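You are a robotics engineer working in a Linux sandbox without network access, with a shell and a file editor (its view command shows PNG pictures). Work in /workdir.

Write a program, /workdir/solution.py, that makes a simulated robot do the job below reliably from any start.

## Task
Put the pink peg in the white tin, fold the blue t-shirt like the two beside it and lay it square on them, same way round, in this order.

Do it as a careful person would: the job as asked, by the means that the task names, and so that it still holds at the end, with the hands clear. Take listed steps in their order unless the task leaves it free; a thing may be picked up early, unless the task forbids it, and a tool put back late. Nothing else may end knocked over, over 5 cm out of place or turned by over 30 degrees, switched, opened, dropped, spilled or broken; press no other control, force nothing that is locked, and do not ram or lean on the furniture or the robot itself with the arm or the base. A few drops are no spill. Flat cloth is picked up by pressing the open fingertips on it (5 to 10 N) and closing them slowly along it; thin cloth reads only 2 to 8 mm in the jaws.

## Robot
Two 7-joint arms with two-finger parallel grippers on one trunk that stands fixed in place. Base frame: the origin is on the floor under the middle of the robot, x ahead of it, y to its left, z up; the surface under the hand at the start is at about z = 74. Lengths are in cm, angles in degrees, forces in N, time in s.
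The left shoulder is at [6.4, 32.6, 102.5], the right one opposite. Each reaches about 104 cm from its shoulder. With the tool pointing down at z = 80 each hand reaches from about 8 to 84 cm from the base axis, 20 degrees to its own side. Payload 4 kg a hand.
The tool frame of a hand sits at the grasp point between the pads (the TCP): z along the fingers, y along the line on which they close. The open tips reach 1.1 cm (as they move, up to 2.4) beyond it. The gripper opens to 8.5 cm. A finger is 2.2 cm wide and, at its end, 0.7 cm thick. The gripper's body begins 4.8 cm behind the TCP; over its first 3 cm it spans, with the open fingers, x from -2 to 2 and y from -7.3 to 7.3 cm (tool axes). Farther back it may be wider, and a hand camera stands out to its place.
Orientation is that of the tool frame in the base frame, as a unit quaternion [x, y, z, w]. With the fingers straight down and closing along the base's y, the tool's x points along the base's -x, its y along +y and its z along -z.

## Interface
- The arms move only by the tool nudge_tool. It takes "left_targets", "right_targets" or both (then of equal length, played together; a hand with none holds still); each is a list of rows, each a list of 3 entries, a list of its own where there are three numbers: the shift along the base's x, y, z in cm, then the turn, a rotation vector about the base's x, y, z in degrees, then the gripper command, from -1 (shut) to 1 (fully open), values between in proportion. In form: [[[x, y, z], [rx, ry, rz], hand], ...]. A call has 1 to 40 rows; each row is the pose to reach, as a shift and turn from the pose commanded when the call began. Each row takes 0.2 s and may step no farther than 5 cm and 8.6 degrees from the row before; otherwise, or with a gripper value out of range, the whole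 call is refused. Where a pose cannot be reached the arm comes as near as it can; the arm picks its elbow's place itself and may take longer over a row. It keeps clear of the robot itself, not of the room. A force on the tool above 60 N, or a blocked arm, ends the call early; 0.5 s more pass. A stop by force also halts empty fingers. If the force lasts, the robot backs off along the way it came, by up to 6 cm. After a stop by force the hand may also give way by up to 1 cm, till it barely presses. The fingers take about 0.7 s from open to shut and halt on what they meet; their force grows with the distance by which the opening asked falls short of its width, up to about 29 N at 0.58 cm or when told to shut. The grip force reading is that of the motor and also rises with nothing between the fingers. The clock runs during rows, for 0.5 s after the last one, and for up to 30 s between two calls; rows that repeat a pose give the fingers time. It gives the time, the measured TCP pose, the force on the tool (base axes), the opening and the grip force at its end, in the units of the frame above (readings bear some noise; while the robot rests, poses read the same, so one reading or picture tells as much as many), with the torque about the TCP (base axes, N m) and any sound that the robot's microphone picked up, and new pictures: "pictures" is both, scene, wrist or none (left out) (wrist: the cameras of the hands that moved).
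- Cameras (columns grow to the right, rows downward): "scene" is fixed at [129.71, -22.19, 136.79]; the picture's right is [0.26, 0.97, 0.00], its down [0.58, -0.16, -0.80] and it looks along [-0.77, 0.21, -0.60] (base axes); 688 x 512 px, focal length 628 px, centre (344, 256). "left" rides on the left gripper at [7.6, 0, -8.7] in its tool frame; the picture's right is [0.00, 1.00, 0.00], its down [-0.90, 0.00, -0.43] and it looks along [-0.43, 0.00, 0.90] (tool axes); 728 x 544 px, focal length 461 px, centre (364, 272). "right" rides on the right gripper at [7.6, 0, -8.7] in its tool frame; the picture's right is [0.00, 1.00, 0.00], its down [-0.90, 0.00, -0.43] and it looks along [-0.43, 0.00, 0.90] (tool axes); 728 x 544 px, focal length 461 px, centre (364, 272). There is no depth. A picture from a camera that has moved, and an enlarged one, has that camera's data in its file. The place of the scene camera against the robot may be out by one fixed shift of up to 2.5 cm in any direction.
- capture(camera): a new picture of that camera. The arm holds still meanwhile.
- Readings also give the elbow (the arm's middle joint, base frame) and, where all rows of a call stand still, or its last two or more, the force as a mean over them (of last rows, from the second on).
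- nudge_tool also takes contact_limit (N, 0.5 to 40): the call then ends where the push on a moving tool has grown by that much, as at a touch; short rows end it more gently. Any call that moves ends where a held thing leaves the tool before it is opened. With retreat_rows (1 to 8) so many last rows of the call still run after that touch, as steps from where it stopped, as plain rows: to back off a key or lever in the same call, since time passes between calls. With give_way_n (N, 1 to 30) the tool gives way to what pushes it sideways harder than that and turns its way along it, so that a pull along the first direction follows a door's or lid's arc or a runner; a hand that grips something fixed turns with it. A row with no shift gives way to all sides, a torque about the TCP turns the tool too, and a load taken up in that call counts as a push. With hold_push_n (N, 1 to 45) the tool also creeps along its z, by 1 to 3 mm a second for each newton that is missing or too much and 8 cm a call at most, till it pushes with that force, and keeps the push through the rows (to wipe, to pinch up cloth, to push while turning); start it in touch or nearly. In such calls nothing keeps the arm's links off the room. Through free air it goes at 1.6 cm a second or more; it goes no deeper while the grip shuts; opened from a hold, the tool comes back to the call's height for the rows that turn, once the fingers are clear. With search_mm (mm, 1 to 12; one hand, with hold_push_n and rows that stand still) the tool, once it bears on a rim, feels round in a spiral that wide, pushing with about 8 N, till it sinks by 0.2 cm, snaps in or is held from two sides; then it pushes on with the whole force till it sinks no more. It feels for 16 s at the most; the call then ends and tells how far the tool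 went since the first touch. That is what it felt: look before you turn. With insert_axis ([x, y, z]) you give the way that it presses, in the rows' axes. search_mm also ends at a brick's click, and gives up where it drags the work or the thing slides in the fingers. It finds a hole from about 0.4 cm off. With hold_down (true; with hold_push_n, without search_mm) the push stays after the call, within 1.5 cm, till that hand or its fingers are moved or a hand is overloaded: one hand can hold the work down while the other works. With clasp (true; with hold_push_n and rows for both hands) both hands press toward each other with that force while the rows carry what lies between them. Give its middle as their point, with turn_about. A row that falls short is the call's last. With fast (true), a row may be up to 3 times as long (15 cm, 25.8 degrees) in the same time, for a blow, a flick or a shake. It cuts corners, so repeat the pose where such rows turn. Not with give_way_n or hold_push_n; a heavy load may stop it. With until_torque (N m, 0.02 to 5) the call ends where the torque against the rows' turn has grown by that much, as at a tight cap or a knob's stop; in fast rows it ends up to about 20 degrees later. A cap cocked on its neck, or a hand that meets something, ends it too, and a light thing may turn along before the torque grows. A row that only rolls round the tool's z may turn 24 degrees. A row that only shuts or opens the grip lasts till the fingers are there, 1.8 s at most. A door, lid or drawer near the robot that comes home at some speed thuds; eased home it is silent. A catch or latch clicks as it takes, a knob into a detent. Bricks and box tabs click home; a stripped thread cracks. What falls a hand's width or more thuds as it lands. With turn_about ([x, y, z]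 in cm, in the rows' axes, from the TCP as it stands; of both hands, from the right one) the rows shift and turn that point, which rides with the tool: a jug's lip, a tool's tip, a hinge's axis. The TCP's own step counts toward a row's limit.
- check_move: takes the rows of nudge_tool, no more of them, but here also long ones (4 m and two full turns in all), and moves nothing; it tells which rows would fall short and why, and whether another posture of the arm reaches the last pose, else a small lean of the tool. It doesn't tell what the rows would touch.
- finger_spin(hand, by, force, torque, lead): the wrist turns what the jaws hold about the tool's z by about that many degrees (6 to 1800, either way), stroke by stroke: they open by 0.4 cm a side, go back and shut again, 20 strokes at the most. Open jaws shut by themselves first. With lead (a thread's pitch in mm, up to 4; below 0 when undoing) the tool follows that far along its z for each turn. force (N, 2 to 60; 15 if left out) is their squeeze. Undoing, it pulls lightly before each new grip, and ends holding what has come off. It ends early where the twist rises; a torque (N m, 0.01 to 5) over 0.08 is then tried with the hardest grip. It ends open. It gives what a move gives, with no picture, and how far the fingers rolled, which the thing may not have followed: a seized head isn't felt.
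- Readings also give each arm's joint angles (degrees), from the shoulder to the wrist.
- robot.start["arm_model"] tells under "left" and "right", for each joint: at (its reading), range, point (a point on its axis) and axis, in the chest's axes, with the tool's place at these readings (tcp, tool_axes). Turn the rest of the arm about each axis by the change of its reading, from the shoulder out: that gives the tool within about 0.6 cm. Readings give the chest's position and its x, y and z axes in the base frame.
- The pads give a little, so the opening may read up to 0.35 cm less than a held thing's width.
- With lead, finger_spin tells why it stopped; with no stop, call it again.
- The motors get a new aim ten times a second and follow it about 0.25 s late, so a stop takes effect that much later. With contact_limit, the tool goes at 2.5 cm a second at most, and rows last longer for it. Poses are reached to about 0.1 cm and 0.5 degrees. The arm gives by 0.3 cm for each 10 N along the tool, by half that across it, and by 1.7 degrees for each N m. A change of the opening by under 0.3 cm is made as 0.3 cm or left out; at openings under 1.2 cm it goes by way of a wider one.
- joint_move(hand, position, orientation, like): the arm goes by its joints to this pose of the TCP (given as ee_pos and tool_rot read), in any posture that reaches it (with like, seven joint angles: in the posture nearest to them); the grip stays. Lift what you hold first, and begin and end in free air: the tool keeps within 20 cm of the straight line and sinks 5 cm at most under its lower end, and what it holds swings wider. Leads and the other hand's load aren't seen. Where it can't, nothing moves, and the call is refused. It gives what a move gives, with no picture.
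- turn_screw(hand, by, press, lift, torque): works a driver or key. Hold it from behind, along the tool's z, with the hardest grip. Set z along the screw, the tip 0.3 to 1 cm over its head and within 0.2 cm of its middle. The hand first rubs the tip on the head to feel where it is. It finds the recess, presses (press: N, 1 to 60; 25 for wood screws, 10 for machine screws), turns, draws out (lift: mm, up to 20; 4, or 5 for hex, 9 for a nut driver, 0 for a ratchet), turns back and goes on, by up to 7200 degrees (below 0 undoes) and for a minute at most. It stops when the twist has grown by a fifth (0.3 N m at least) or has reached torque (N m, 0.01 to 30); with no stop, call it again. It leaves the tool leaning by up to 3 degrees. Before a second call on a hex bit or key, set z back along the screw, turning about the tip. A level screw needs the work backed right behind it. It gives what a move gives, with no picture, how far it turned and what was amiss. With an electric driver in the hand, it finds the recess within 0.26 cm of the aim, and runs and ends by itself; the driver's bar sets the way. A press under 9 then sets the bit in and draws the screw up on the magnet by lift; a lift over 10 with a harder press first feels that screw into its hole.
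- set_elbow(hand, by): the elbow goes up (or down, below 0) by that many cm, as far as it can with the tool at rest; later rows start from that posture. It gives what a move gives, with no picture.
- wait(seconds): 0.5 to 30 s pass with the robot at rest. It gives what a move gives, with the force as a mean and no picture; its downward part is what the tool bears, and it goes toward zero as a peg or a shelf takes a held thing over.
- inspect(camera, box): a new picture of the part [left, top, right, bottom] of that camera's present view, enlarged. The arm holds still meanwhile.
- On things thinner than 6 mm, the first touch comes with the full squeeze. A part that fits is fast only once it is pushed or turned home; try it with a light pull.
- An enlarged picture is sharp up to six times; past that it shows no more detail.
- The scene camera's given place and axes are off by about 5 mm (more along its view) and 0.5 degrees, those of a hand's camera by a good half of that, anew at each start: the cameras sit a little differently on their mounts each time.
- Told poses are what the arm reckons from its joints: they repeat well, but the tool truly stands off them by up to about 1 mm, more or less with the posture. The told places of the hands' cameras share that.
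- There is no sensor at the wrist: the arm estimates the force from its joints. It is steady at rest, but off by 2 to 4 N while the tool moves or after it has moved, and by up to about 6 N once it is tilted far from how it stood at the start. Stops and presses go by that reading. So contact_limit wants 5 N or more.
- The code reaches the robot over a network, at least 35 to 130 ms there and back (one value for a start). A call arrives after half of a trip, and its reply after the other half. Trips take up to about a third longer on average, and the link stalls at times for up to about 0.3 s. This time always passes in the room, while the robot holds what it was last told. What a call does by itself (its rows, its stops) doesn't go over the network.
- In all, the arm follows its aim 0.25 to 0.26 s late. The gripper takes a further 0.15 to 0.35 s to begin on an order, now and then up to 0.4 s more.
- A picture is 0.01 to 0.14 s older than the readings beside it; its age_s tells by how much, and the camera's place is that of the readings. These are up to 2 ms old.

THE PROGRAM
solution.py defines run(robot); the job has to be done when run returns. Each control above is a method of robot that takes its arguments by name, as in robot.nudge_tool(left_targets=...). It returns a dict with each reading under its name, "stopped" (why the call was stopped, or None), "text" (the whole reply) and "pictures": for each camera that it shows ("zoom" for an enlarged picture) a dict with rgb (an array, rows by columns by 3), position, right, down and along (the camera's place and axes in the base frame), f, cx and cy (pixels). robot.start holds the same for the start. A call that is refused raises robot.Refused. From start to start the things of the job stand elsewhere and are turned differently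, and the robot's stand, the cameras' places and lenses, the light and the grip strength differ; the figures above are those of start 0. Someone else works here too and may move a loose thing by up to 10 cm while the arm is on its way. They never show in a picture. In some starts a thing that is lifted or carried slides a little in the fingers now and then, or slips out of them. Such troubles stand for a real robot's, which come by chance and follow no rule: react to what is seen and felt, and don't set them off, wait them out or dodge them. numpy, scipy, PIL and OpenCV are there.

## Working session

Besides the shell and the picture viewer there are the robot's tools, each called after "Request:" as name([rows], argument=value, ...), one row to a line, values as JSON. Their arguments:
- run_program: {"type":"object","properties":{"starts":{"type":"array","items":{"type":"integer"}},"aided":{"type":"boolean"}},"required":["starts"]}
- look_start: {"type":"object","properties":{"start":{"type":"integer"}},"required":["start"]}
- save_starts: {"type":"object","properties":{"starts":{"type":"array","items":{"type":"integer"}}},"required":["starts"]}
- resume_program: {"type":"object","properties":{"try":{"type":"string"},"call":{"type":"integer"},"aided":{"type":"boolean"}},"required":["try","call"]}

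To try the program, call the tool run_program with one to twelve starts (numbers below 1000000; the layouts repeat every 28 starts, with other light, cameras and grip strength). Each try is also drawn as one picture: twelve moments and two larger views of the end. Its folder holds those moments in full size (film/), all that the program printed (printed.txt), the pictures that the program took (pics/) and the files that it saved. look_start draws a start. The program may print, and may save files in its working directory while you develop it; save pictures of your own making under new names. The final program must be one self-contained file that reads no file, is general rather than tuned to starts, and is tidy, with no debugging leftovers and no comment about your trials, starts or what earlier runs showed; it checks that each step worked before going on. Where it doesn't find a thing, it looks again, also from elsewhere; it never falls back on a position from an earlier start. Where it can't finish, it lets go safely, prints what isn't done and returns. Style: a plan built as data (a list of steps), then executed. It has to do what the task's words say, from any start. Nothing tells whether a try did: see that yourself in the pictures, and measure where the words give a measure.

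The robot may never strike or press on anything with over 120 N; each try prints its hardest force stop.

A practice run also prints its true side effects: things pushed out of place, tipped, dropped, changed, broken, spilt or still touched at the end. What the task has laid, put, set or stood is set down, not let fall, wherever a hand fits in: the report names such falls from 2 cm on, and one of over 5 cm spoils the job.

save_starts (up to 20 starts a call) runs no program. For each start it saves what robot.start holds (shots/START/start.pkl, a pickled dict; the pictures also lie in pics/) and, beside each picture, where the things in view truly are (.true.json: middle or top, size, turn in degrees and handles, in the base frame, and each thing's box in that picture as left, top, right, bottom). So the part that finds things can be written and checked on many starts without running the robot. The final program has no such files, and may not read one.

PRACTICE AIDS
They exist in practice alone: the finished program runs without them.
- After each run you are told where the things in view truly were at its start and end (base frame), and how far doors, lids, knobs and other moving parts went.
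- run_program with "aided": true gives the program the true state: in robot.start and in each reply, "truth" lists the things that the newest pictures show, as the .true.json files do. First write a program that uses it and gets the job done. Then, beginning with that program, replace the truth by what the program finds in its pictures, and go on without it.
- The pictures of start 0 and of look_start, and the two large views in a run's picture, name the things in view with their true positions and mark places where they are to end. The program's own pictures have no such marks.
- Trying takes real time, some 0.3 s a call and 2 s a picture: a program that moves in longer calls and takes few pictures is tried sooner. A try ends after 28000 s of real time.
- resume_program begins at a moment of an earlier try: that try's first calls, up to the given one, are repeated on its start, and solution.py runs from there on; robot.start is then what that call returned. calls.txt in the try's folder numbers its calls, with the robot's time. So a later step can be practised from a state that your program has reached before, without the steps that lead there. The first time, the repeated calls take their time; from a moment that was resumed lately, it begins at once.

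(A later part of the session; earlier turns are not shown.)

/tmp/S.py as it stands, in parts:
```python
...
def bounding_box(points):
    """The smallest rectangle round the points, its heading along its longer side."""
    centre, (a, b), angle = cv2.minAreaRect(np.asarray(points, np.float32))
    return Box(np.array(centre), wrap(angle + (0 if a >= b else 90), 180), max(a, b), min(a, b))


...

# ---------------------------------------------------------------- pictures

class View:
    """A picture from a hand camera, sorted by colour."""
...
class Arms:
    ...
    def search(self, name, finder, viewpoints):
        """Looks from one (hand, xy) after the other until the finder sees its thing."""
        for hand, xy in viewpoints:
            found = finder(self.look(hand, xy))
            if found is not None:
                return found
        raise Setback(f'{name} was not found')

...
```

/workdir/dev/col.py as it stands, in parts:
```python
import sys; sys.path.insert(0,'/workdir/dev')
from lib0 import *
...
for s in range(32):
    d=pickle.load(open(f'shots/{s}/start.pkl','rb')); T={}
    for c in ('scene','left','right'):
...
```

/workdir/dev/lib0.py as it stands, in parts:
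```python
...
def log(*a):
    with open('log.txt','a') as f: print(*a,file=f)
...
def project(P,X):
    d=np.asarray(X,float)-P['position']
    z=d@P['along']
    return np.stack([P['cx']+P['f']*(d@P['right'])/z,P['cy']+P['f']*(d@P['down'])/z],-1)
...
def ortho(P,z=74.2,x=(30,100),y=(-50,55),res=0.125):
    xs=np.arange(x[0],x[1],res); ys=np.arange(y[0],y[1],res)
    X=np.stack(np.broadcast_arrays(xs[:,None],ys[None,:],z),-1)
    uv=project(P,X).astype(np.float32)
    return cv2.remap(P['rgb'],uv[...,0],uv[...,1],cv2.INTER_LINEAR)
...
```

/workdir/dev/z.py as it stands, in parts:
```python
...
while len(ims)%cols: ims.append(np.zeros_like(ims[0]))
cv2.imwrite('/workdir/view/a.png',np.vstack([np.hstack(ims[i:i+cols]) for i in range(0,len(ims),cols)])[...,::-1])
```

Request:
run_program(starts=[15,42,58,106,131,150], aided=true)

```text
start 15: the program ran to its end; ended at 202 s after 108 calls; force stops 0; side effects: none; picture: runs/009_start15/film.png
truly, at the start (base frame, cm): pink peg middle [58.0, 41.5, 74.7], turned 139.0 degrees; pelota tin top [72.2, -19.5, 74.4], turned -90.0 degrees; blue t-shirt middle [58.6, 22.8, 75.1], its own corners (two of the hem, then the upper outer ends) [[52.4, 36.1, 74.2], [40.9, 16.7, 74.2], [63.3, -0.2, 74.3], [60.0, 40.5, 76.0]], the middle of its top edge [75.4, 23.4, 74.2], 58% lying open; folded red t-shirt middle [49.9, -18.4, 77.1], turned -94.0 degrees; folded yellow t-shirt middle [50.9, -18.4, 75.0], turned -96.0 degrees; white tin middle [72.2, -19.5, 75.5], turned -90.0 degrees; wing nut middle [43.5, 61.3, 75.2], turned -90.0 degrees; wing nut middle [49.0, 61.3, 75.2], turned -90.0 degrees; wing nut middle [54.5, 61.3, 75.2], turned -90.0 degrees; buffer middle [37.9, 61.7, 74.6], turned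 -90.0 degrees
truly, at the end (base frame, cm): pink peg middle [72.0, -19.3, 75.1], turned -92.0 degrees; pelota tin top [72.2, -19.5, 74.4], turned -90.0 degrees; blue t-shirt middle [49.9, -16.5, 79.6], its own corners (two of the hem, then the upper outer ends) [[57.9, -14.4, 79.3], [58.1, -21.2, 78.8], [52.2, -10.1, 81.5], [50.9, -10.8, 79.4]], the middle of its top edge [59.3, -19.0, 78.3], 25% lying open; wing nut middle [43.5, 61.3, 75.2], turned -90.0 degrees; buffer middle [37.9, 61.7, 74.6], turned -90.0 degrees; buffer middle [32.7, 61.7, 74.6], turned -90.0 degrees; folded red t-shirt middle [49.9, -18.4, 77.1], turned -94.0 degrees; folded yellow t-shirt middle [50.9, -18.4, 75.0], turned -96.0 degrees

start 42: the program ran to its end; ended at 67 s after 36 calls; force stops 0; side effects: none; picture: runs/009_start42/film.png
truly, at the start (base frame, cm): pink peg middle [45.7, 21.8, 74.7], turned 33.0 degrees; pelota tin top [72.2, -34.5, 74.4], turned -90.0 degrees; blue t-shirt middle [64.6, 3.8, 75.0], its own corners (two of the hem, then the upper outer ends) [[56.2, 15.9, 74.2], [48.2, -5.3, 74.2], [73.1, -18.1, 74.3], [62.9, 21.9, 74.1]], the middle of its top edge [80.9, 7.3, 74.2], 58% lying open; folded red t-shirt middle [48.9, -30.5, 77.1], turned -89.0 degrees; folded yellow t-shirt middle [49.9, -30.1, 75.0], turned -91.0 degrees; white tin middle [72.2, -34.5, 75.5], turned -90.0 degrees; wing nut middle [43.5, 46.3, 75.2], turned -90.0 degrees
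truly, at the end (base frame, cm): pink peg middle [41.6, 7.8, 74.7], turned -26.0 degrees; pelota tin top [72.2, -34.5, 74.4], turned -90.0 degrees; blue t-shirt middle [64.6, 3.8, 75.0], its own corners (two of the hem, then the upper outer ends) [[56.2, 15.9, 74.2], [48.2, -5.3, 74.2], [73.1, -18.1, 74.3], [62.9, 21.9, 74.1]], the middle of its top edge [80.9, 7.3, 74.2], 58% lying open; wing nut middle [49.0, 46.3, 75.2], turned -90.0 degrees; wing nut middle [43.5, 46.3, 75.2], turned -90.0 degrees; wing nut middle [54.5, 46.3, 75.2], turned -90.0 degrees; folded yellow t-shirt middle [49.9, -30.1, 75.0], turned -91.0 degrees; buffer middle [37.9, 46.7, 74.6], turned -90.0 degrees; folded red t-shirt middle [48.9, -30.5, 77.1], turned -89.0 degrees; buffer middle [32.7, 46.7, 74.6], turned -90.0 degrees
SETBACK put_peg_in_tin the fingers did not close on the peg

start 58: the program ran to its end; ended at 98 s after 53 calls; force stops 0; side effects: none; picture: runs/009_start58/film.png
truly, at the start (base frame, cm): pink peg middle [65.0, 33.4, 74.7], turned -32.0 degrees; pelota tin top [77.2, -29.5, 74.4], turned -90.0 degrees; blue t-shirt middle [68.9, 7.6, 75.0], its own corners (two of the hem, then the upper outer ends) [[61.0, 20.1, 74.2], [52.1, -0.8, 74.2], [76.5, -14.5, 74.3], [67.9, 25.8, 74.1]], the middle of its top edge [85.3, 10.4, 74.2], 58% lying open; wing nut middle [54.0, 51.3, 75.2], turned -90.0 degrees; wing nut middle [59.5, 51.3, 75.2], turned -90.0 degrees; wing nut middle [48.5, 51.3, 75.2], turned -90.0 degrees; buffer middle [42.9, 51.7, 74.6], turned -90.0 degrees; folded red t-shirt middle [55.6, -27.5, 77.1], turned -86.0 degrees; buffer middle [37.7, 51.7, 74.6], turned -90.0 degrees; folded yellow t-shirt middle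 [56.8, -26.8, 75.0], turned -88.0 degrees; buffer middle [32.5, 51.7, 74.6], turned -90.0 degrees; drum head middle [57.5, 65.0, 75.1], turned -90.0 degrees
truly, at the end (base frame, cm): pink peg middle [77.1, -29.4, 75.1], turned 88.0 degrees; pelota tin top [77.2, -29.5, 74.4], turned -90.0 degrees; blue t-shirt middle [68.9, 7.6, 75.0], its own corners (two of the hem, then the upper outer ends) [[61.0, 20.1, 74.2], [52.1, -0.8, 74.2], [76.5, -14.5, 74.3], [67.9, 25.8, 74.1]], the middle of its top edge [85.3, 10.4, 74.2], 58% lying open; white tin middle [77.2, -29.5, 75.5], turned -90.0 degrees; folded red t-shirt middle [55.6, -27.5, 77.1], turned -86.0 degrees; folded yellow t-shirt middle [56.8, -26.8, 75.0], turned -88.0 degrees; leaflet middle [107.6, -6.5, 87.3], turned 90.0 degrees
SETBACK spread_and_fold_first_side stopped in row 10 (left hand): the arm was blocked (arm near the other arm); the commanded pose is now the measured one

start 106: the program ran to its end; ended at 200 s after 106 calls; force stops 0; side effects: none; picture: runs/009_start106/film.png
truly, at the start (base frame, cm): pink peg middle [57.7, 34.3, 74.7], turned 83.0 degrees; pelota tin top [67.2, -24.5, 74.4], turned -90.0 degrees; blue t-shirt middle [48.8, 12.8, 75.0], its own corners (two of the hem, then the upper outer ends) [[39.7, 24.3, 74.2], [33.1, 2.7, 74.2], [58.7, -8.4, 74.3], [45.9, 30.8, 74.1]], the middle of its top edge [64.9, 17.4, 74.2], 58% lying open; folded red t-shirt middle [46.7, -27.9, 77.1], turned -91.0 degrees; folded yellow t-shirt middle [47.7, -27.7, 75.0], turned -94.0 degrees; white tin middle [67.2, -24.5, 75.5], turned -90.0 degrees; wing nut middle [49.5, 56.3, 75.2], turned -90.0 degrees; wing nut middle [44.0, 56.3, 75.2],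 turned -90.0 degrees; wing nut middle [38.5, 56.3, 75.2], turned -90.0 degrees; buffer middle [32.9, 56.7, 74.6], turned -90.0 degrees; buffer middle [27.7, 56.7, 74.6], turned -90.0 degrees; drum head middle [47.5, 70.0, 75.1], turned -90.0 degrees; buffer middle [22.5, 56.7, 74.6], turned -90.0 degrees
truly, at the end (base frame, cm): pink peg middle [67.1, -24.4, 75.1], turned 90.0 degrees; pelota tin top [67.2, -24.5, 74.4], turned -90.0 degrees; blue t-shirt middle [47.1, -26.7, 79.8], its own corners (two of the hem, then the upper outer ends) [[53.4, -25.5, 79.7], [54.4, -30.0, 78.6], [50.0, -21.1, 81.8], [46.0, -19.9, 79.6]], the middle of its top edge [56.2, -28.8, 78.3], 22% lying open; wing nut middle [49.5, 56.3, 75.2], turned -90.0 degrees; wing nut middle [44.0, 56.3, 75.2], turned -90.0 degrees; wing nut middle [38.5, 56.3, 75.2], turned -90.0 degrees; buffer middle [32.9, 56.7, 74.6], turned -90.0 degrees; buffer middle [27.7, 56.7, 74.6], turned -90.0 degrees; folded red t-shirt middle [46.7, -27.9, 77.1], turned -91.0 degrees; buffer middle [22.5, 56.7, 74.6], turned -90.0 degrees; folded yellow t-shirt middle [47.7, -27.7, 75.0], turned -94.0 degrees

start 131: the program ran to its end; ended at 199 s after 106 calls; force stops 0; side effects: none; picture: runs/009_start131/film.png
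truly, at the start (base frame, cm): pink peg middle [53.1, 23.4, 74.7], turned 76.0 degrees; pelota tin top [77.2, -34.5, 74.4], turned -90.0 degrees; blue t-shirt middle [62.3, 1.9, 75.0], its own corners (two of the hem, then the upper outer ends) [[54.7, 14.5, 74.2], [45.4, -6.1, 74.2], [69.4, -20.4, 74.3], [61.8, 20.1, 74.1]], the middle of its top edge [78.8, 4.4, 74.2], 58% lying open; folded red t-shirt middle [56.0, -37.9, 77.1], turned -90.0 degrees; folded yellow t-shirt middle [57.0, -37.6, 75.0], turned -93.0 degrees; wing nut middle [48.5, 46.3, 75.2], turned -90.0 degrees; wing nut middle [54.0, 46.3, 75.2], turned -90.0 degrees; buffer middle [42.9, 46.7, 74.6], turned -90.0 degrees; wing nut middle [59.5, 46.3, 75.2], turned -90.0 degrees; buffer middle [37.7, 46.7, 74.6], turned -90.0 degrees; buffer middle [32.5, 46.7, 74.6], turned -90.0 degrees; white tin middle [77.2, -34.5, 75.5], turned -90.0 degrees
truly, at the end (base frame, cm): pink peg middle [76.9, -34.5, 75.1], turned 91.0 degrees; pelota tin top [77.2, -34.5, 74.4], turned -90.0 degrees; blue t-shirt middle [52.9, -33.8, 78.7], its own corners (two of the hem, then the upper outer ends) [[49.9, -20.1, 75.0], [55.4, -23.0, 76.2], [57.7, -42.0, 78.3], [54.7, -34.2, 79.0]], the middle of its top edge [65.6, -38.7, 78.3], 33% lying open; wing nut middle [48.5, 46.3, 75.2], turned -90.0 degrees; wing nut middle [54.0, 46.3, 75.2], turned -90.0 degrees; buffer middle [42.9, 46.7, 74.6], turned -90.0 degrees; buffer middle [37.7, 46.7, 74.6], turned -90.0 degrees; wing nut middle [59.5, 46.3, 75.2], turned -90.0 degrees; buffer middle [32.5, 46.7, 74.6], turned -90.0 degrees; bearing ring middle [37.5, 59.0, 75.0], turned -90.0 degrees; drum head middle [57.5, 60.0, 75.1], turned -90.0 degrees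; folded red t-shirt middle [56.0, -37.9, 77.1], turned -90.0 degrees; folded yellow t-shirt middle [57.0, -37.6, 75.0], turned -93.0 degrees

start 150: the program ran to its end; ended at 201 s after 108 calls; force stops 0; side effects: none; picture: runs/009_start150/film.png
truly, at the start (base frame, cm): pink peg middle [49.7, 26.2, 74.7], turned 93.0 degrees; pelota tin top [77.2, -29.5, 74.4], turned -90.0 degrees; blue t-shirt middle [59.8, 6.2, 75.0], its own corners (two of the hem, then the upper outer ends) [[51.5, 18.4, 74.2], [43.3, -2.7, 74.2], [68.1, -15.7, 74.3], [58.3, 24.3, 74.1]], the middle of its top edge [76.1, 9.5, 74.2], 58% lying open; folded red t-shirt middle [56.0, -31.0, 77.1], turned -77.0 degrees; folded yellow t-shirt middle [57.0, -29.7, 75.0], turned -80.0 degrees; wing nut middle [59.5, 51.3, 75.2], turned -90.0 degrees
truly, at the end (base frame, cm): pink peg middle [77.1, -29.3, 75.1], turned -91.0 degrees; pelota tin top [77.2, -29.5, 74.4], turned -90.0 degrees; blue t-shirt middle [45.0, -33.9, 78.9], its own corners (two of the hem, then the upper outer ends) [[47.5, -29.7, 82.8], [50.7, -33.7, 81.7], [40.8, -31.5, 80.2], [47.7, -32.7, 80.6]], the middle of its top edge [48.1, -30.4, 83.7], 18% lying open; folded red t-shirt middle [56.0, -31.0, 77.1], turned -77.0 degrees; folded yellow t-shirt middle [57.0, -29.7, 75.0], turned -80.0 degrees
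```

```bash
cd /workdir; cat > dev/st.py <<'E'
import sys,glob,pickle; sys.path.insert(0,'/workdir/dev')
from lib0 import *
# st.py run [stages] : zoomed ortho of the overhead shot that starts each stage
run=sys.argv[1]; stages=(sys.argv[2] if len(sys.argv)>2 else '2345'); only=sys.argv[3:]
rows=[]
for R in sorted(glob.glob(f'/workdir/runs/{run}_start*'),key=lambda r:int(r.split('start')[1])):
    if only and R.split('start')[1] not in only: continue
    row=[]; ok=False
    for st in stages:
        fs=sorted(glob.glob(R+f'/*_c{min(int(st),4)}_*.pkl')); Ps=[pickle.load(open(f,'rb')) for f in fs]
        Ps=[P for P in Ps if P['position'][2]>112]
        if st=='4': Ps=Ps[1:2]
        elif st=='5': Ps=Ps[-1:] if len(Ps)>2 else []
        else: Ps=Ps[:1]
        hx,hy={'2':(21,25),'3':(21,25),'4':(21,16),'5':(21,16)}[st]; res=.11
        if not Ps: row.append(np.zeros((int(2*hx/res),int(2*hy/res),3),np.uint8)); continue
        P=Ps[0]; z={'2':74.4,'3':74.6,'4':75,'5':79}[st]; ok=True
        o=ortho(P,z).astype(int); m=(o[...,2]>o[...,0]*1.5+5)&(o[...,2]>o[...,1]*1.2)
        m=cv2.morphologyEx(m.astype(np.uint8),cv2.MORPH_OPEN,np.ones((7,7)))
        r,c=np.nonzero(m); cx,cy=(round(30+(r.min()+r.max())/16),round(-50+(c.min()+c.max())/16)) if len(r) else (60,0)
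        kw=dict(x=(cx-hx,cx+hx),y=(cy-hy,cy+hy),res=res)
        im=ortho(P,z,**kw); im=np.clip(im*(190/np.percentile(im,90)),0,255).astype(np.uint8)[::-1,::-1].copy()
        cv2.putText(im,R.split('start')[-1],(5,20),0,.6,(0,0,0),2); row.append(im[:int(2*hx/res),:int(2*hy/res)])
    if ok: rows.append(np.hstack(row))
n=max(1,1750//rows[0].shape[1])
while len(rows)%n: rows.append(np.zeros_like(rows[0]))
cv2.imwrite('/workdir/view/a.png',np.vstack([np.hstack(rows[i:i+n]) for i in range(0,len(rows),n)])[...,::-1])
E
cat > dev/sm.py <<'E'
import sys,glob,re
# compact summary of a run's logs
for R in sorted(glob.glob(f'/workdir/runs/{sys.argv[1]}_start*'),key=lambda r:int(r.split('start')[1])):
    L=open(R+'/log.txt').read().split('\n'); print('#',R.split('start')[1]); st=''; pw=(9,9); tz=None
    for l in L:
        if l.startswith('=='): st=l[3:]
        w=[float(x) for x in re.findall(r' w=([\d.]+)',l)]
        if len(w)==2:
            if max(w)<1.5 and min(pw)>1.5: print('   pinch',st[:12],w)
            pw=w
        if 'truth' in l and 'top_z' in l:
            z=re.search(r"top_z': ([\d.]+)",l).group(1)
            if (st,z)!=tz and (tz is None or tz[0]!=st or st.startswith('lay')): print('   top_z',st[:12],z)
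            tz=(st,z)
        if l.startswith('M') or 'SETBACK' in l: print('  ',re.sub(r'array|np.float64','',l)[:170])
        if 'STOP' in l or 'SHORT' in l: print('  ',l.split()[0],st[:12],l[max(l.find('STOP'),l.find('SHORT')):][:130])
E
python dev/sm.py 009; python dev/st.py 009
```

```text
# 15
   top_z spread_and_f 79.9
   pinch spread_and_f [0.28, 0.33]
   top_z fold_second_ 76.9
   M1 hem [-0.2 25.9] tip [32.2 33.7] top 43.1 collar 1.1 14.0 line 98.4 -11.2
   pinch fold_second_ [0.25, 0.2]
   top_z fold_in_half 77.5
   M width [18.3 16.8] head 99.2
   M2 hem -1.1 top 42.9 {'left': ([39.85206336,  6.80871728]), 'right': ([41.12732935, -6.80871728])}
   pinch fold_in_half [0.45, 0.15]
   top_z lay_on_pile 77.9
   M width [18.2 18.3] head 99.9
   M3 -1.1 21.7 {'left': ([2.60419735, 7.10052269]), 'right': ([ 1.870684  , -7.10052269])}
   pinch lay_on_pile [0.75, 0.55]
   top_z lay_on_pile 82.4
# 42
   SETBACK the fingers did not close on the peg
# 58
   top_z spread_and_f 79.9
   53 spread_and_f SHORT left hand out of reach, approached as far as the arm can: row 10 (row 10: the arm would meet the other arm; short by 1.2 cm 
   SETBACK stopped in row 10 (left hand): the arm was blocked (arm near the other arm); the commanded pose is now the measured one
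# 106
   top_z spread_and_f 79.9
   pinch spread_and_f [0.36, 0.29]
   top_z fold_second_ 76.5
   M1 hem [-0.9 25.9] tip [31.9 34.2] top 42.7 collar 1.8 14.9 line 100.5 -10.0
   pinch fold_second_ [0.23, 0.23]
   top_z fold_in_half 77.1
   M width [17.2 15.7] head 102.2
   M2 hem -1.3 top 42.5 {'left': ([40.01674002,  6.27021095]), 'right': ([39.3553407 , -6.27021095])}
   pinch fold_in_half [0.48, 0.36]
   top_z lay_on_pile 78.4
   M width [16.9 17.1] head 104.8
   M3 -3.0 20.3 {'left': ([0.39569749, 6.43218317]), 'right': ([ 0.78543735, -6.43218317])}
   pinch lay_on_pile [0.72, 0.68]
   top_z lay_on_pile 82.8
# 131
   top_z spread_and_f 79.9
   pinch spread_and_f [0.45, 0.38]
   top_z fold_second_ 76.6
   M1 hem [-0.2 24.8] tip [31.7 33.1] top 42.6 collar 0.7 13.8 line 99.6 -10.5
   pinch fold_second_ [0.28, 0.32]
   top_z fold_in_half 76.3
   M width [17.  16.8] head 100.0
   M2 hem -0.9 top 42.4 {'left': ([39.52821754,  6.81647413]), 'right': ([40.24345172, -6.81647413])}
   pinch fold_in_half [0.56, 0.35]
   89 fold_in_half SHORT left hand out of reach, approached as far as the arm can: row 1 (row 1: joint 4 at its end (1 is at the shoulder); short by 
   top_z lay_on_pile 77.7
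   M width [18.4 17.2] head 103.0
   M3 -4.9 19.9 {'left': ([-1.22813374,  7.20387371]), 'right': ([-2.1021025 , -7.20387371])}
   pinch lay_on_pile [0.38, 0.53]
   top_z lay_on_pile 82.4
# 150
   top_z spread_and_f 79.9
   pinch spread_and_f [0.4, 0.35]
   top_z fold_second_ 76.8
   M1 hem [-2.6 24.8] tip [30.1 34.4] top 41.3 collar 2.6 15.2 line 99.2 -11.0
   pinch fold_second_ [0.33, 0.24]
   top_z fold_in_half 77.1
   M width [16.9 18.3] head 89.8
   M2 hem -2.2 top 40.8 {'left': ([37.9202914 ,  7.54505706]), 'right': ([37.86532818, -7.54505706])}
   pinch fold_in_half [0.2, 0.24]
   88 fold_in_half SHORT left hand out of reach, approached as far as the arm can: row 5 (row 5: joint 4 at its end (1 is at the shoulder); short by 
   89 fold_in_half SHORT left hand out of reach, approached as far as the arm can: row 2 (row 2: joint 4 at its end (1 is at the shoulder); short by 
   90 lay_on_pile SHORT right hand out of reach, approached as far as the arm can: row 8 (row 8: joint 7 at its end (1 is at the shoulder); short by
   top_z lay_on_pile 78.6
   M width [17.7 19.7] head 91.1
   M3 -1.7 20.8 {'left': ([1.49035934, 6.86473097]), 'right': ([ 2.50408102, -6.86473097])}
   pinch lay_on_pile [0.92, 0.79]
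   103 lay_on_pile SHORT left hand out of reach, approached as far as the arm can: row 2 (row 2: the arm would meet the other arm; short by 1.1 cm an
   top_z lay_on_pile 84.0
```

View /workdir/view/a.png

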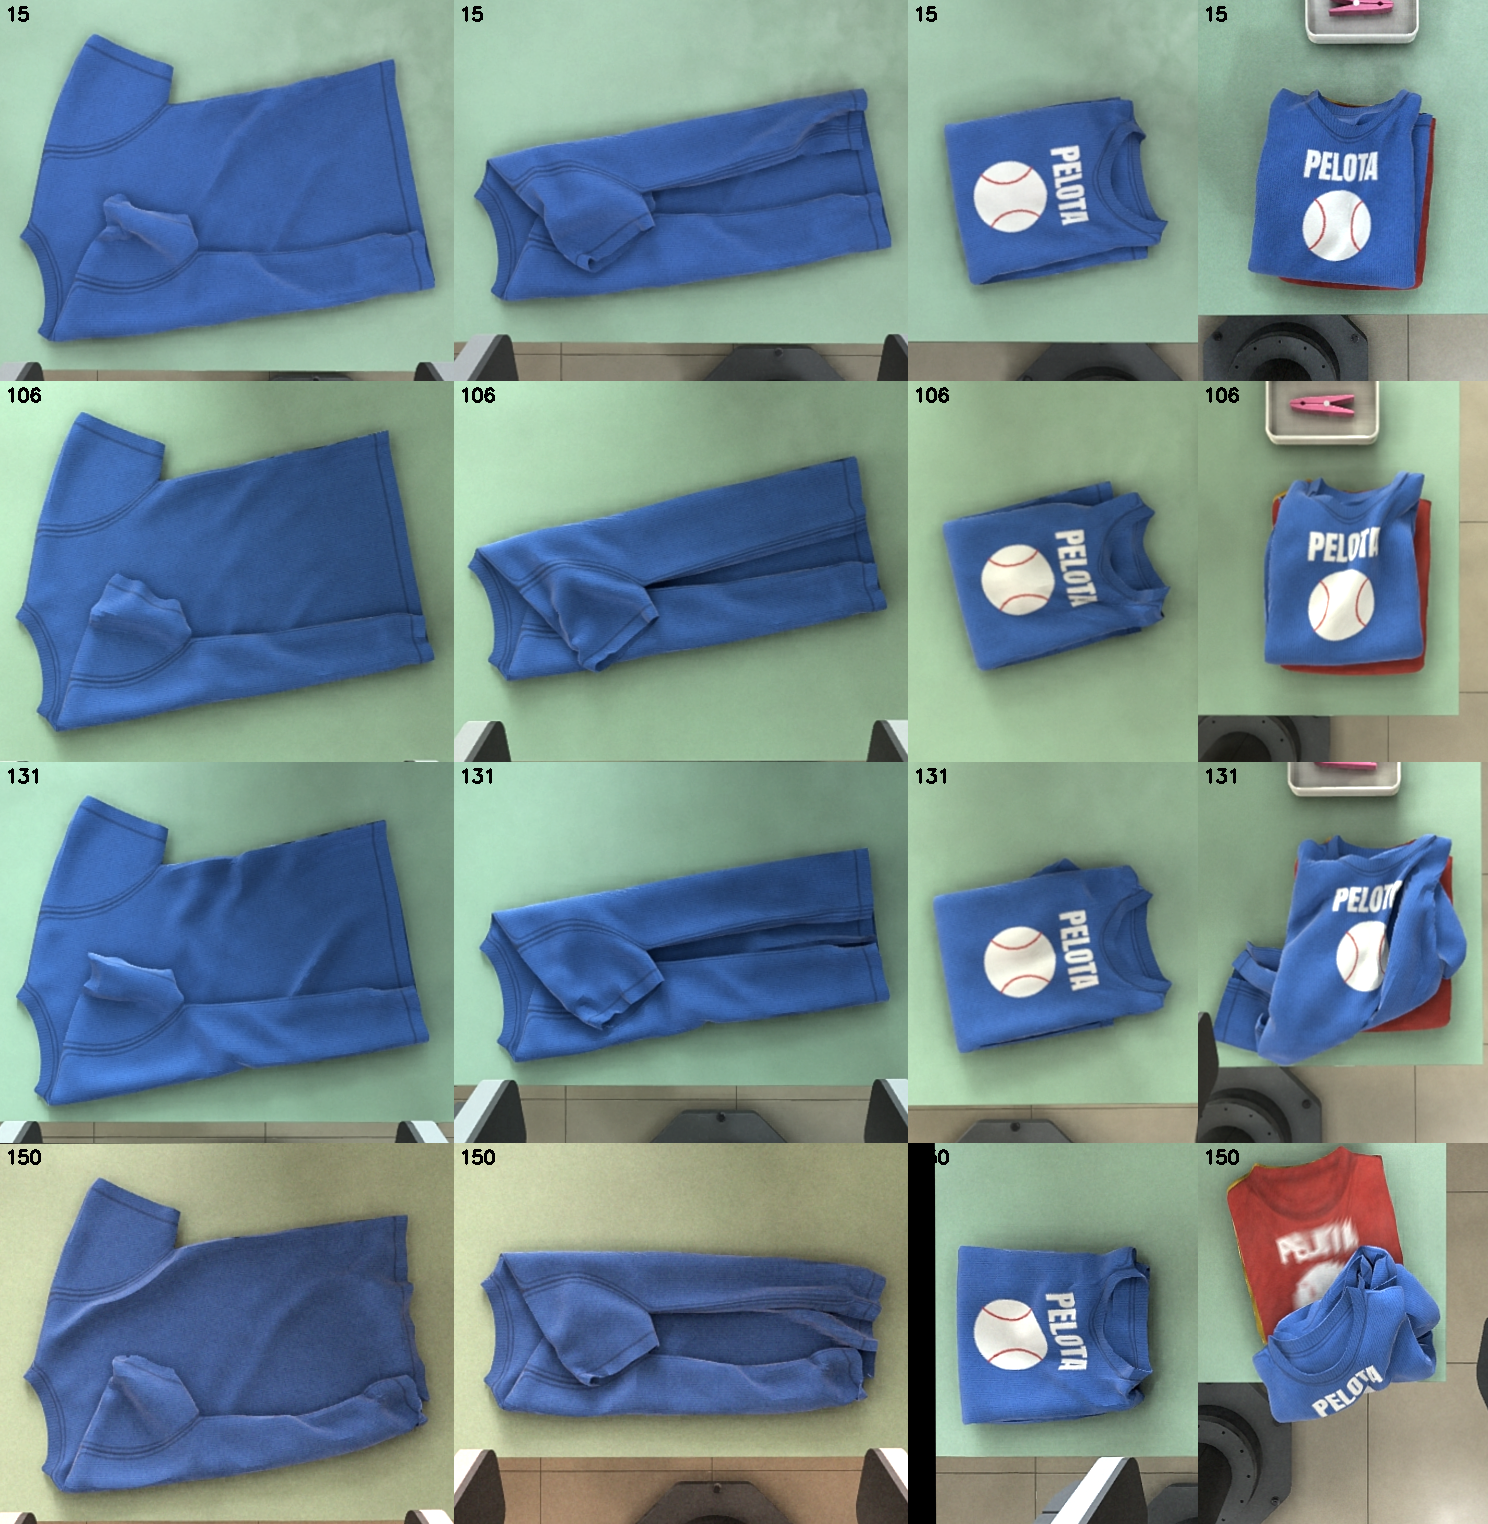

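```bash
cd /workdir; tail -22 runs/009_start42/log.txt | cut -c1-150; echo; tail -8 runs/009_start58/log.txt | grep -v truth| cut -c1-160; echo; sed -n '/spread_and/,$p' runs/009_start150/log.txt | grep " mv " | sed 's/Fz=[-0-9.]* //g' | cut -c1-150
```

```text
22 mv t=46.1 |l [42.0,0.5,80.2] Fz=1.8 w=1.79 j=[42,41,0,97,0,43,-26] |r [47.4,-34.0,102.3] Fz=-0.3 w=8.51 j=[-24,7,-24,106,4,52,-2]  
23 mv t=48.0 |l [42.0,0.5,76.6] Fz=4.9 w=1.79 j=[42,44,0,98,0,38,-27] |r [47.4,-34.0,102.3] Fz=-0.4 w=8.51 j=[-24,7,-24,106,4,52,-2]  
24 mv t=49.2 |l [42.0,0.5,76.6] Fz=3.5 w=3.33 j=[42,44,0,98,0,38,-27] |r [47.4,-34.0,102.3] Fz=-0.3 w=8.51 j=[-24,7,-24,106,4,52,-2]  
25 mv t=50.4 |l [41.9,0.4,86.6] Fz=-0.7 w=3.33 j=[42,34,0,94,0,51,-27] |r [47.4,-34.0,102.3] Fz=-0.7 w=8.51 j=[-24,7,-24,106,4,52,-2]  
26 mv t=53.1 |l [47.5,34.0,102.2] Fz=0.3 w=3.33 j=[10,6,13,107,-3,52,4] |r [38.8,0.5,118.9] Fz=-0.4 w=8.51 j=[25,16,-49,73,36,88,-70]  
27 shot 027_pass_p_right.pkl
    find_peg [41.85, 0.16, -14.82, 7.28, 2.19]
== put_peg_in_tin
28 mv t=55.3 |l [47.4,34.0,102.2] Fz=-0.4 w=3.33 j=[10,6,13,107,-2,52,4] |r [39.5,2.1,118.8] Fz=0.6 w=8.51 j=[45,30,-36,51,43,112,-105]  
29 shot 029_put_pe_right.pkl
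30 mv t=58.8 |l [47.4,34.0,102.2] Fz=1.1 w=3.33 j=[10,6,13,107,-3,52,4] |r [39.9,-2.2,119.0] Fz=0.3 w=8.51 j=[-22,9,-72,82,8,70,2]  
31 shot 031_put_pe_right.pkl
    find_peg [41.54, 0.26, -13.22, 7.33, 2.13]
    find_peg [42.22, 0.55, -13.37, 7.25, 2.13]
32 mv t=61.5 |l [47.4,34.0,102.2] Fz=0.1 w=3.33 j=[10,6,13,107,-3,52,4] |r [41.8,0.1,86.2] Fz=0.2 w=8.51 j=[25,39,-28,93,21,54,-75]  
33 shot 033_put_pe_right.pkl
    find_peg [41.76, 0.58, -14.64, 7.59, 2.07]
34 mv t=63.1 |l [47.4,34.0,102.2] Fz=0.4 w=3.33 j=[10,6,13,107,-3,52,4] |r [41.8,0.6,82.4] Fz=0.6 w=4.4 j=[27,42,-26,94,23,49,-77]  
35 mv t=65.9 |l [47.4,34.0,102.2] Fz=1.0 w=3.33 j=[10,6,13,107,-3,52,4] |r [41.8,0.6,76.6] Fz=-0.4 w=4.4 j=[29,48,-22,96,25,41,-79]  
36 mv t=67.3 |l [47.4,34.0,102.2] Fz=1.0 w=3.33 j=[10,6,13,107,-3,52,4] |r [41.8,0.6,76.6] Fz=0.6 w=0.0 j=[29,48,-22,96,25,41,-79]  
SETBACK the fingers did not close on the peg
offsets {'left': array([0.1693576 , 0.07240928]), 'right': array([-0.48702299,  0.14502724])}

50 shot 050_c1_left.pkl
51 mv t=93.0 |l [56.9,6.1,118.9] Fz=0.4 w=8.51 j=[18,24,-33,59,31,82,-45] |r [47.4,-34.0,102.3] Fz=-1.3 w=8.51 j=[-40,10,-44,106,9,53,-8]  
52 shot 052_c1_left.pkl
53 mv t=97.8 |l [73.6,-11.0,89.2] Fz=-0.3 w=3.53 j=[20,78,-88,31,87,78,-12] |r [53.1,-3.2,87.2] Fz=0.2 w=3.57 j=[16,46,-32,78,26,63,-64] STOP stopped in row 10 
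SETBACK stopped in row 10 (left hand): the arm was blocked (arm near the other arm); the commanded pose is now the measured one
offsets {'left': array([-0.52569083, -0.18555481]), 'right': array([-0.69467911,  0.05444829])}

47 mv t=85.8 |l [47.4,34.0,102.3] w=3.41 j=[20,6,25,107,-5,53,7] |r [44.9,-28.0,118.8] w=8.51 j=[-29,-8,-33,92,-2,70,-4]  
49 mv t=88.3 |l [46.9,10.0,118.8] w=8.51 j=[44,6,5,79,16,75,-41] |r [47.5,-34.0,102.3] w=8.51 j=[-28,8,-30,106,5,52,-2]  
51 mv t=94.7 |l [68.0,-13.5,85.8] w=3.48 j=[29,79,-78,18,75,85,0] |r [45.1,-1.6,85.5] w=3.48 j=[22,41,-28,90,22,54,-69]  
54 mv t=96.2 |l [68.1,-13.5,77.1] w=3.48 j=[26,84,-75,26,74,77,-4] |r [45.2,-1.6,76.9] w=3.48 j=[24,49,-23,94,26,44,-72]  
55 mv t=97.4 |l [68.2,-13.6,76.7] w=3.52 j=[26,84,-74,25,74,76,-4] |r [45.2,-1.6,76.6] w=3.48 j=[25,49,-23,94,26,43,-72]  
56 mv t=103.0 |l [68.2,-13.7,76.8] w=0.4 j=[26,84,-74,26,74,76,-4] |r [45.3,-1.6,76.6] w=0.35 j=[25,49,-23,94,26,43,-72]  
57 mv t=104.7 |l [67.2,-11.5,86.3] w=0.29 j=[23,76,-74,30,70,83,-5] |r [45.3,-1.6,82.4] w=0.35 j=[23,43,-25,92,22,50,-70]  
58 mv t=109.5 |l [80.3,26.2,124.1] w=0.29 j=[-8,45,-72,40,77,79,-54] |r [85.3,-2.9,117.4] w=0.35 j=[15,50,-35,32,46,56,8]  
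59 mv t=114.4 |l [35.1,18.7,79.4] w=0.29 j=[-19,54,-70,127,68,55,-119] |r [46.7,-9.8,77.9] w=0.33 j=[7,48,-35,100,37,44,-16]  
60 mv t=117.4 |l [56.5,22.3,77.5] w=0.29 j=[-20,64,-62,90,61,65,-112] |r [53.8,-8.5,77.4] w=0.33 j=[1,59,-48,86,49,58,37]  
61 mv t=119.1 |l [56.4,22.3,77.5] w=3.96 j=[-20,64,-62,90,61,65,-112] |r [53.8,-8.5,77.4] w=4.05 j=[1,59,-48,86,49,58,37]  
62 mv t=120.4 |l [58.4,22.6,80.0] w=3.96 j=[-19,63,-62,85,58,68,-107] |r [55.7,-8.2,80.0] w=4.05 j=[2,58,-49,80,46,62,41]  
63 mv t=121.6 |l [58.4,22.7,87.0] w=3.96 j=[-20,58,-67,81,54,76,-104] |r [55.7,-8.2,87.0] w=4.05 j=[1,53,-52,77,42,70,44]  
64 mv t=125.2 |l [46.0,11.2,118.8] w=8.51 j=[-19,28,-96,80,52,93,-68] |r [47.4,-34.0,102.2] w=4.05 j=[-41,10,-45,106,10,53,-8]  
66 mv t=128.8 |l [75.8,24.2,85.6] w=3.48 j=[-2,78,-82,23,79,98,50] |r [72.2,-8.1,85.6] w=3.43 j=[14,73,-47,21,44,92,70]  
69 mv t=130.2 |l [75.9,24.1,76.9] w=3.48 j=[-5,85,-82,31,81,90,45] |r [72.4,-8.1,77.0] w=3.43 j=[12,77,-45,29,44,81,67]  
70 mv t=131.4 |l [75.9,24.1,76.5] w=3.48 j=[-5,85,-82,32,80,90,44] |r [72.4,-8.1,76.6] w=3.43 j=[12,78,-45,29,44,81,67]  
71 mv t=133.6 |l [75.9,24.1,76.6] w=0.33 j=[-5,85,-82,31,80,90,45] |r [72.4,-8.1,76.6] w=0.24 j=[12,78,-45,29,44,81,66]  
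72 mv t=134.4 |l [75.8,24.1,77.3] w=0.29 j=[-5,84,-82,31,80,90,45] |r [72.4,-8.2,77.2] w=0.24 j=[12,77,-45,29,44,82,67]  
73 mv t=137.8 |l [49.4,19.9,78.0] w=0.29 j=[-18,71,-77,125,105,80,-29] |r [63.1,-9.4,77.4] w=0.24 j=[10,51,-26,97,73,27,12]  
74 mv t=139.6 |l [49.5,19.9,78.0] w=4.51 j=[-18,71,-77,125,105,80,-29] |r [63.1,-9.5,77.4] w=4.55 j=[9,51,-26,97,73,27,12]  
75 mv t=141.6 |l [42.6,18.8,80.5] w=4.51 j=[-13,67,-81,134,99,84,-42] |r [56.1,-10.6,79.8] w=4.55 j=[13,42,-23,110,79,23,-1]  
76 mv t=142.6 |l [42.6,18.7,87.5] w=4.51 j=[-17,59,-92,130,86,85,-33] |r [56.0,-10.6,86.9] w=4.55 j=[5,36,-34,107,62,32,17]  
77 mv t=146.2 |l [45.8,9.6,118.9] w=8.51 j=[-14,31,-98,78,56,97,-72] |r [47.5,-34.0,102.2] w=4.55 j=[-30,8,-32,106,5,52,-3]  
79 mv t=150.2 |l [61.5,27.9,85.5] w=3.96 j=[-27,70,-82,77,69,87,-48] |r [45.8,27.9,85.9] w=3.96 j=[56,60,-24,51,46,65,-77]  
82 mv t=151.6 |l [61.5,28.0,77.0] w=3.96 j=[-27,77,-78,80,75,80,-50] |r [45.9,27.8,77.2] w=3.96 j=[57,66,-21,55,49,56,-83]  
83 mv t=152.8 |l [61.5,28.0,76.7] w=4.0 j=[-27,77,-78,80,75,80,-50] |r [46.0,27.9,76.9] w=3.96 j=[57,66,-21,55,49,56,-83]  
84 mv t=154.2 |l [61.5,27.9,76.9] w=0.2 j=[-26,77,-77,80,75,80,-51] |r [46.1,27.9,77.0] w=0.24 j=[57,66,-21,55,49,56,-83]  
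85 mv t=155.0 |l [61.4,28.0,77.5] w=0.2 j=[-26,76,-78,80,74,81,-51] |r [46.0,27.8,77.6] w=0.24 j=[57,66,-21,54,48,57,-82]  
86 mv t=159.2 |l [61.0,-9.3,79.1] w=0.2 j=[32,80,-66,32,77,93,-61] |r [45.3,-9.5,78.8] w=0.24 j=[37,38,19,136,41,-34,-60]  
87 mv t=160.6 |l [61.0,-9.3,79.0] w=2.99 j=[32,80,-66,32,77,93,-61] |r [45.3,-9.5,78.8] w=3.04 j=[37,38,19,136,41,-34,-60]  
88 mv t=162.2 |l [60.9,-13.9,79.0] w=2.99 j=[45,85,-63,4,77,96,-47] |r [45.2,-15.5,78.8] w=3.04 j=[26,38,20,139,50,-39,-56]  SHORT left hand out of re
89 mv t=163.5 |l [60.8,-13.8,82.6] w=2.99 j=[46,82,-62,2,76,99,-46] |r [45.3,-15.4,85.8] w=3.04 j=[17,23,7,136,67,-22,-74]  SHORT left hand out of rea
90 mv t=169.7 |l [51.8,18.1,95.6] w=2.99 j=[-21,50,-85,97,65,82,-74] |r [47.8,-24.7,105.0] w=6.64 j=[7,0,2,113,168,-42,-175]  SHORT right hand out of 
92 mv t=172.5 |l [47.4,34.0,102.2] w=2.99 j=[-57,49,-107,106,59,84,-56] |r [45.2,-31.6,118.9] w=8.51 j=[-46,-8,-39,91,172,-70,-173]  
94 mv t=175.2 |l [47.4,34.0,102.2] w=2.99 j=[-57,49,-107,105,59,84,-56] |r [44.7,-1.6,118.8] w=8.51 j=[-92,-53,-56,71,120,-103,-175]  
96 mv t=178.8 |l [60.3,-10.4,86.1] w=6.07 j=[17,73,-79,52,74,82,-24] |r [46.3,-10.1,86.2] w=5.92 j=[-108,-59,-90,122,91,-76,-81]  
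99 mv t=180.2 |l [60.3,-10.4,77.4] w=6.07 j=[16,80,-76,57,78,75,-28] |r [46.4,-10.2,77.4] w=5.92 j=[-113,-69,-101,125,77,-75,-72]  
100 mv t=181.3 |l [60.3,-10.4,77.0] w=6.07 j=[16,80,-76,57,78,75,-28] |r [46.5,-10.1,77.2] w=5.92 j=[-113,-69,-101,125,76,-75,-72]  
101 mv t=185.1 |l [60.4,-10.6,76.8] w=0.92 j=[16,80,-75,56,78,74,-27] |r [46.7,-9.9,76.7] w=0.79 j=[-113,-70,-102,125,74,-75,-72]  
102 mv t=191.1 |l [45.2,-25.9,104.8] w=0.84 j=[38,60,-76,34,60,91,-90] |r [48.5,-39.7,105.0] w=0.77 j=[-163,-39,-110,73,142,-106,-26]  
103 mv t=192.1 |l [45.4,-26.0,102.0] w=0.84 j=[37,61,-75,38,60,88,-92] |r [48.7,-39.7,100.9] w=0.77 j=[-163,-39,-115,79,142,-98,-26]  SHORT left hand 
104 mv t=193.9 |l [45.3,-26.0,101.9] w=4.55 j=[37,61,-75,38,60,88,-93] |r [48.7,-39.7,100.9] w=4.49 j=[-163,-39,-115,79,142,-98,-26]  
105 mv t=195.1 |l [45.3,-25.7,104.5] w=4.55 j=[39,60,-75,33,60,92,-90] |r [48.7,-39.8,103.4] w=4.49 j=[-163,-38,-114,76,143,-102,-27]  
106 mv t=196.4 |l [45.1,-25.6,111.4] w=4.55 j=[54,59,-69,1,62,106,-74] |r [48.7,-39.8,110.4] w=4.49 j=[-166,-36,-113,65,144,-112,-31]  
107 mv t=200.6 |l [47.5,33.9,102.3] w=4.55 j=[-56,51,-108,105,60,86,-57] |r [52.6,-30.9,118.9] w=8.51 j=[-121,-38,-64,82,124,-94,-137]  
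```

```bash
cd /workdir; cat > /tmp/d.py <<'E'
import sys; sys.path.insert(0,'/tmp')
import S, numpy as np, pickle, glob, cv2, json
out=[]
def stats(name,P,pts):
    f=np.log(cv2.GaussianBlur(P['rgb'].astype(np.float32),(0,0),2)+4)
    v=S.View(P,np.zeros(2),8.5); r=f[...,0]-f[...,1]; b=f[...,2]-f[...,1]
    m=v.seen&(np.abs(r)<.45)&(np.abs(b)<.5)
    H,ex,ey=np.histogram2d(r[m],b[m],bins=45,range=[[-.45,.45],[-.45,.45]]); i,j=np.unravel_index(H.argmax(),H.shape)
    bl=cv2.erode(v.colours['blue'].astype(np.uint8),np.ones((9,9)))>0
    out.append((round(ex[i]+.01,2),round(ey[j]+.01,2),name,round(v.colours['table'][v.seen].mean(),2),(np.median(r[bl]).round(2),np.median(b[bl]).round(2)) if bl.any() else None))
for R in glob.glob('runs/00[89]*'):
    for c in('left','right'):
        fs=sorted(glob.glob(R+f'/*_c*_{c}.pkl')) or sorted(glob.glob(R+f'/*_{c}.pkl'))
        stats(R[5:]+c,pickle.load(open(fs[0],'rb')),None)
for s in range(32):
    D=pickle.load(open(f'shots/{s}/start.pkl','rb'))
    for c in('left','right'): stats(f's{s}{c}',D['pictures'][c],None)
out.sort(); 
for o in out[:5]+out[-12:]: print(str(o).replace('np.float64','').replace('np.float32',''))
print(sorted(o[1] for o in out)[:8],sorted(o[1] for o in out)[-5:])
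E
python /tmp/d.py | sed 's/np.float64//g'
```

```text
((-0.3), (-0.04), 's28left', (0.58), ((-0.55), (0.56)))
((-0.28), (-0.08), 's16left', (0.54), ((-0.54), (0.53)))
((-0.26), (-0.12), 's16right', (0.49), ((-0.5), (0.5)))
((-0.26), (-0.08), 's26left', (0.41), ((-0.48), (0.49)))
((-0.24), (-0.14), 's11right', (0.42), ((-0.48), (0.49)))
((-0.04), (-0.2), '009_start150left', (0.42), ((-0.27), (0.4)))
((-0.04), (-0.1), '008_start10right', (0.78), ((-0.51), (0.5)))
((0.02), (-0.16), '008_start0right', (0.32), ((-0.44), (0.45)))
((0.02), (-0.14), '008_start19right', (0.35), ((-0.46), (0.48)))
((0.02), (-0.12), '008_start15right', (0.36), ((-0.46), (0.53)))
((0.02), (-0.12), '008_start2right', (0.32), ((-0.46), (0.5)))
((0.02), (-0.12), '009_start15right', (0.31), ((-0.46), (0.52)))
((0.02), (-0.04), '008_start18right', (0.36), ((-0.44), (0.57)))
((0.04), (-0.18), '008_start24right', (0.35), ((-0.44), (0.44)))
((0.06), (-0.2), '008_start23right', (0.36), ((-0.41), (0.43)))
((0.08), (-0.18), '008_start22right', (0.39), ((-0.38), (0.43)))
((0.08), (-0.18), '009_start150right', (0.25), ((-0.42), (0.47)))
[(-0.24), (-0.22), (-0.22), (-0.2), (-0.2), (-0.2), (-0.2), (-0.2)] [(-0.06), (-0.04), (-0.04), (-0.04), (-0.04)]
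```

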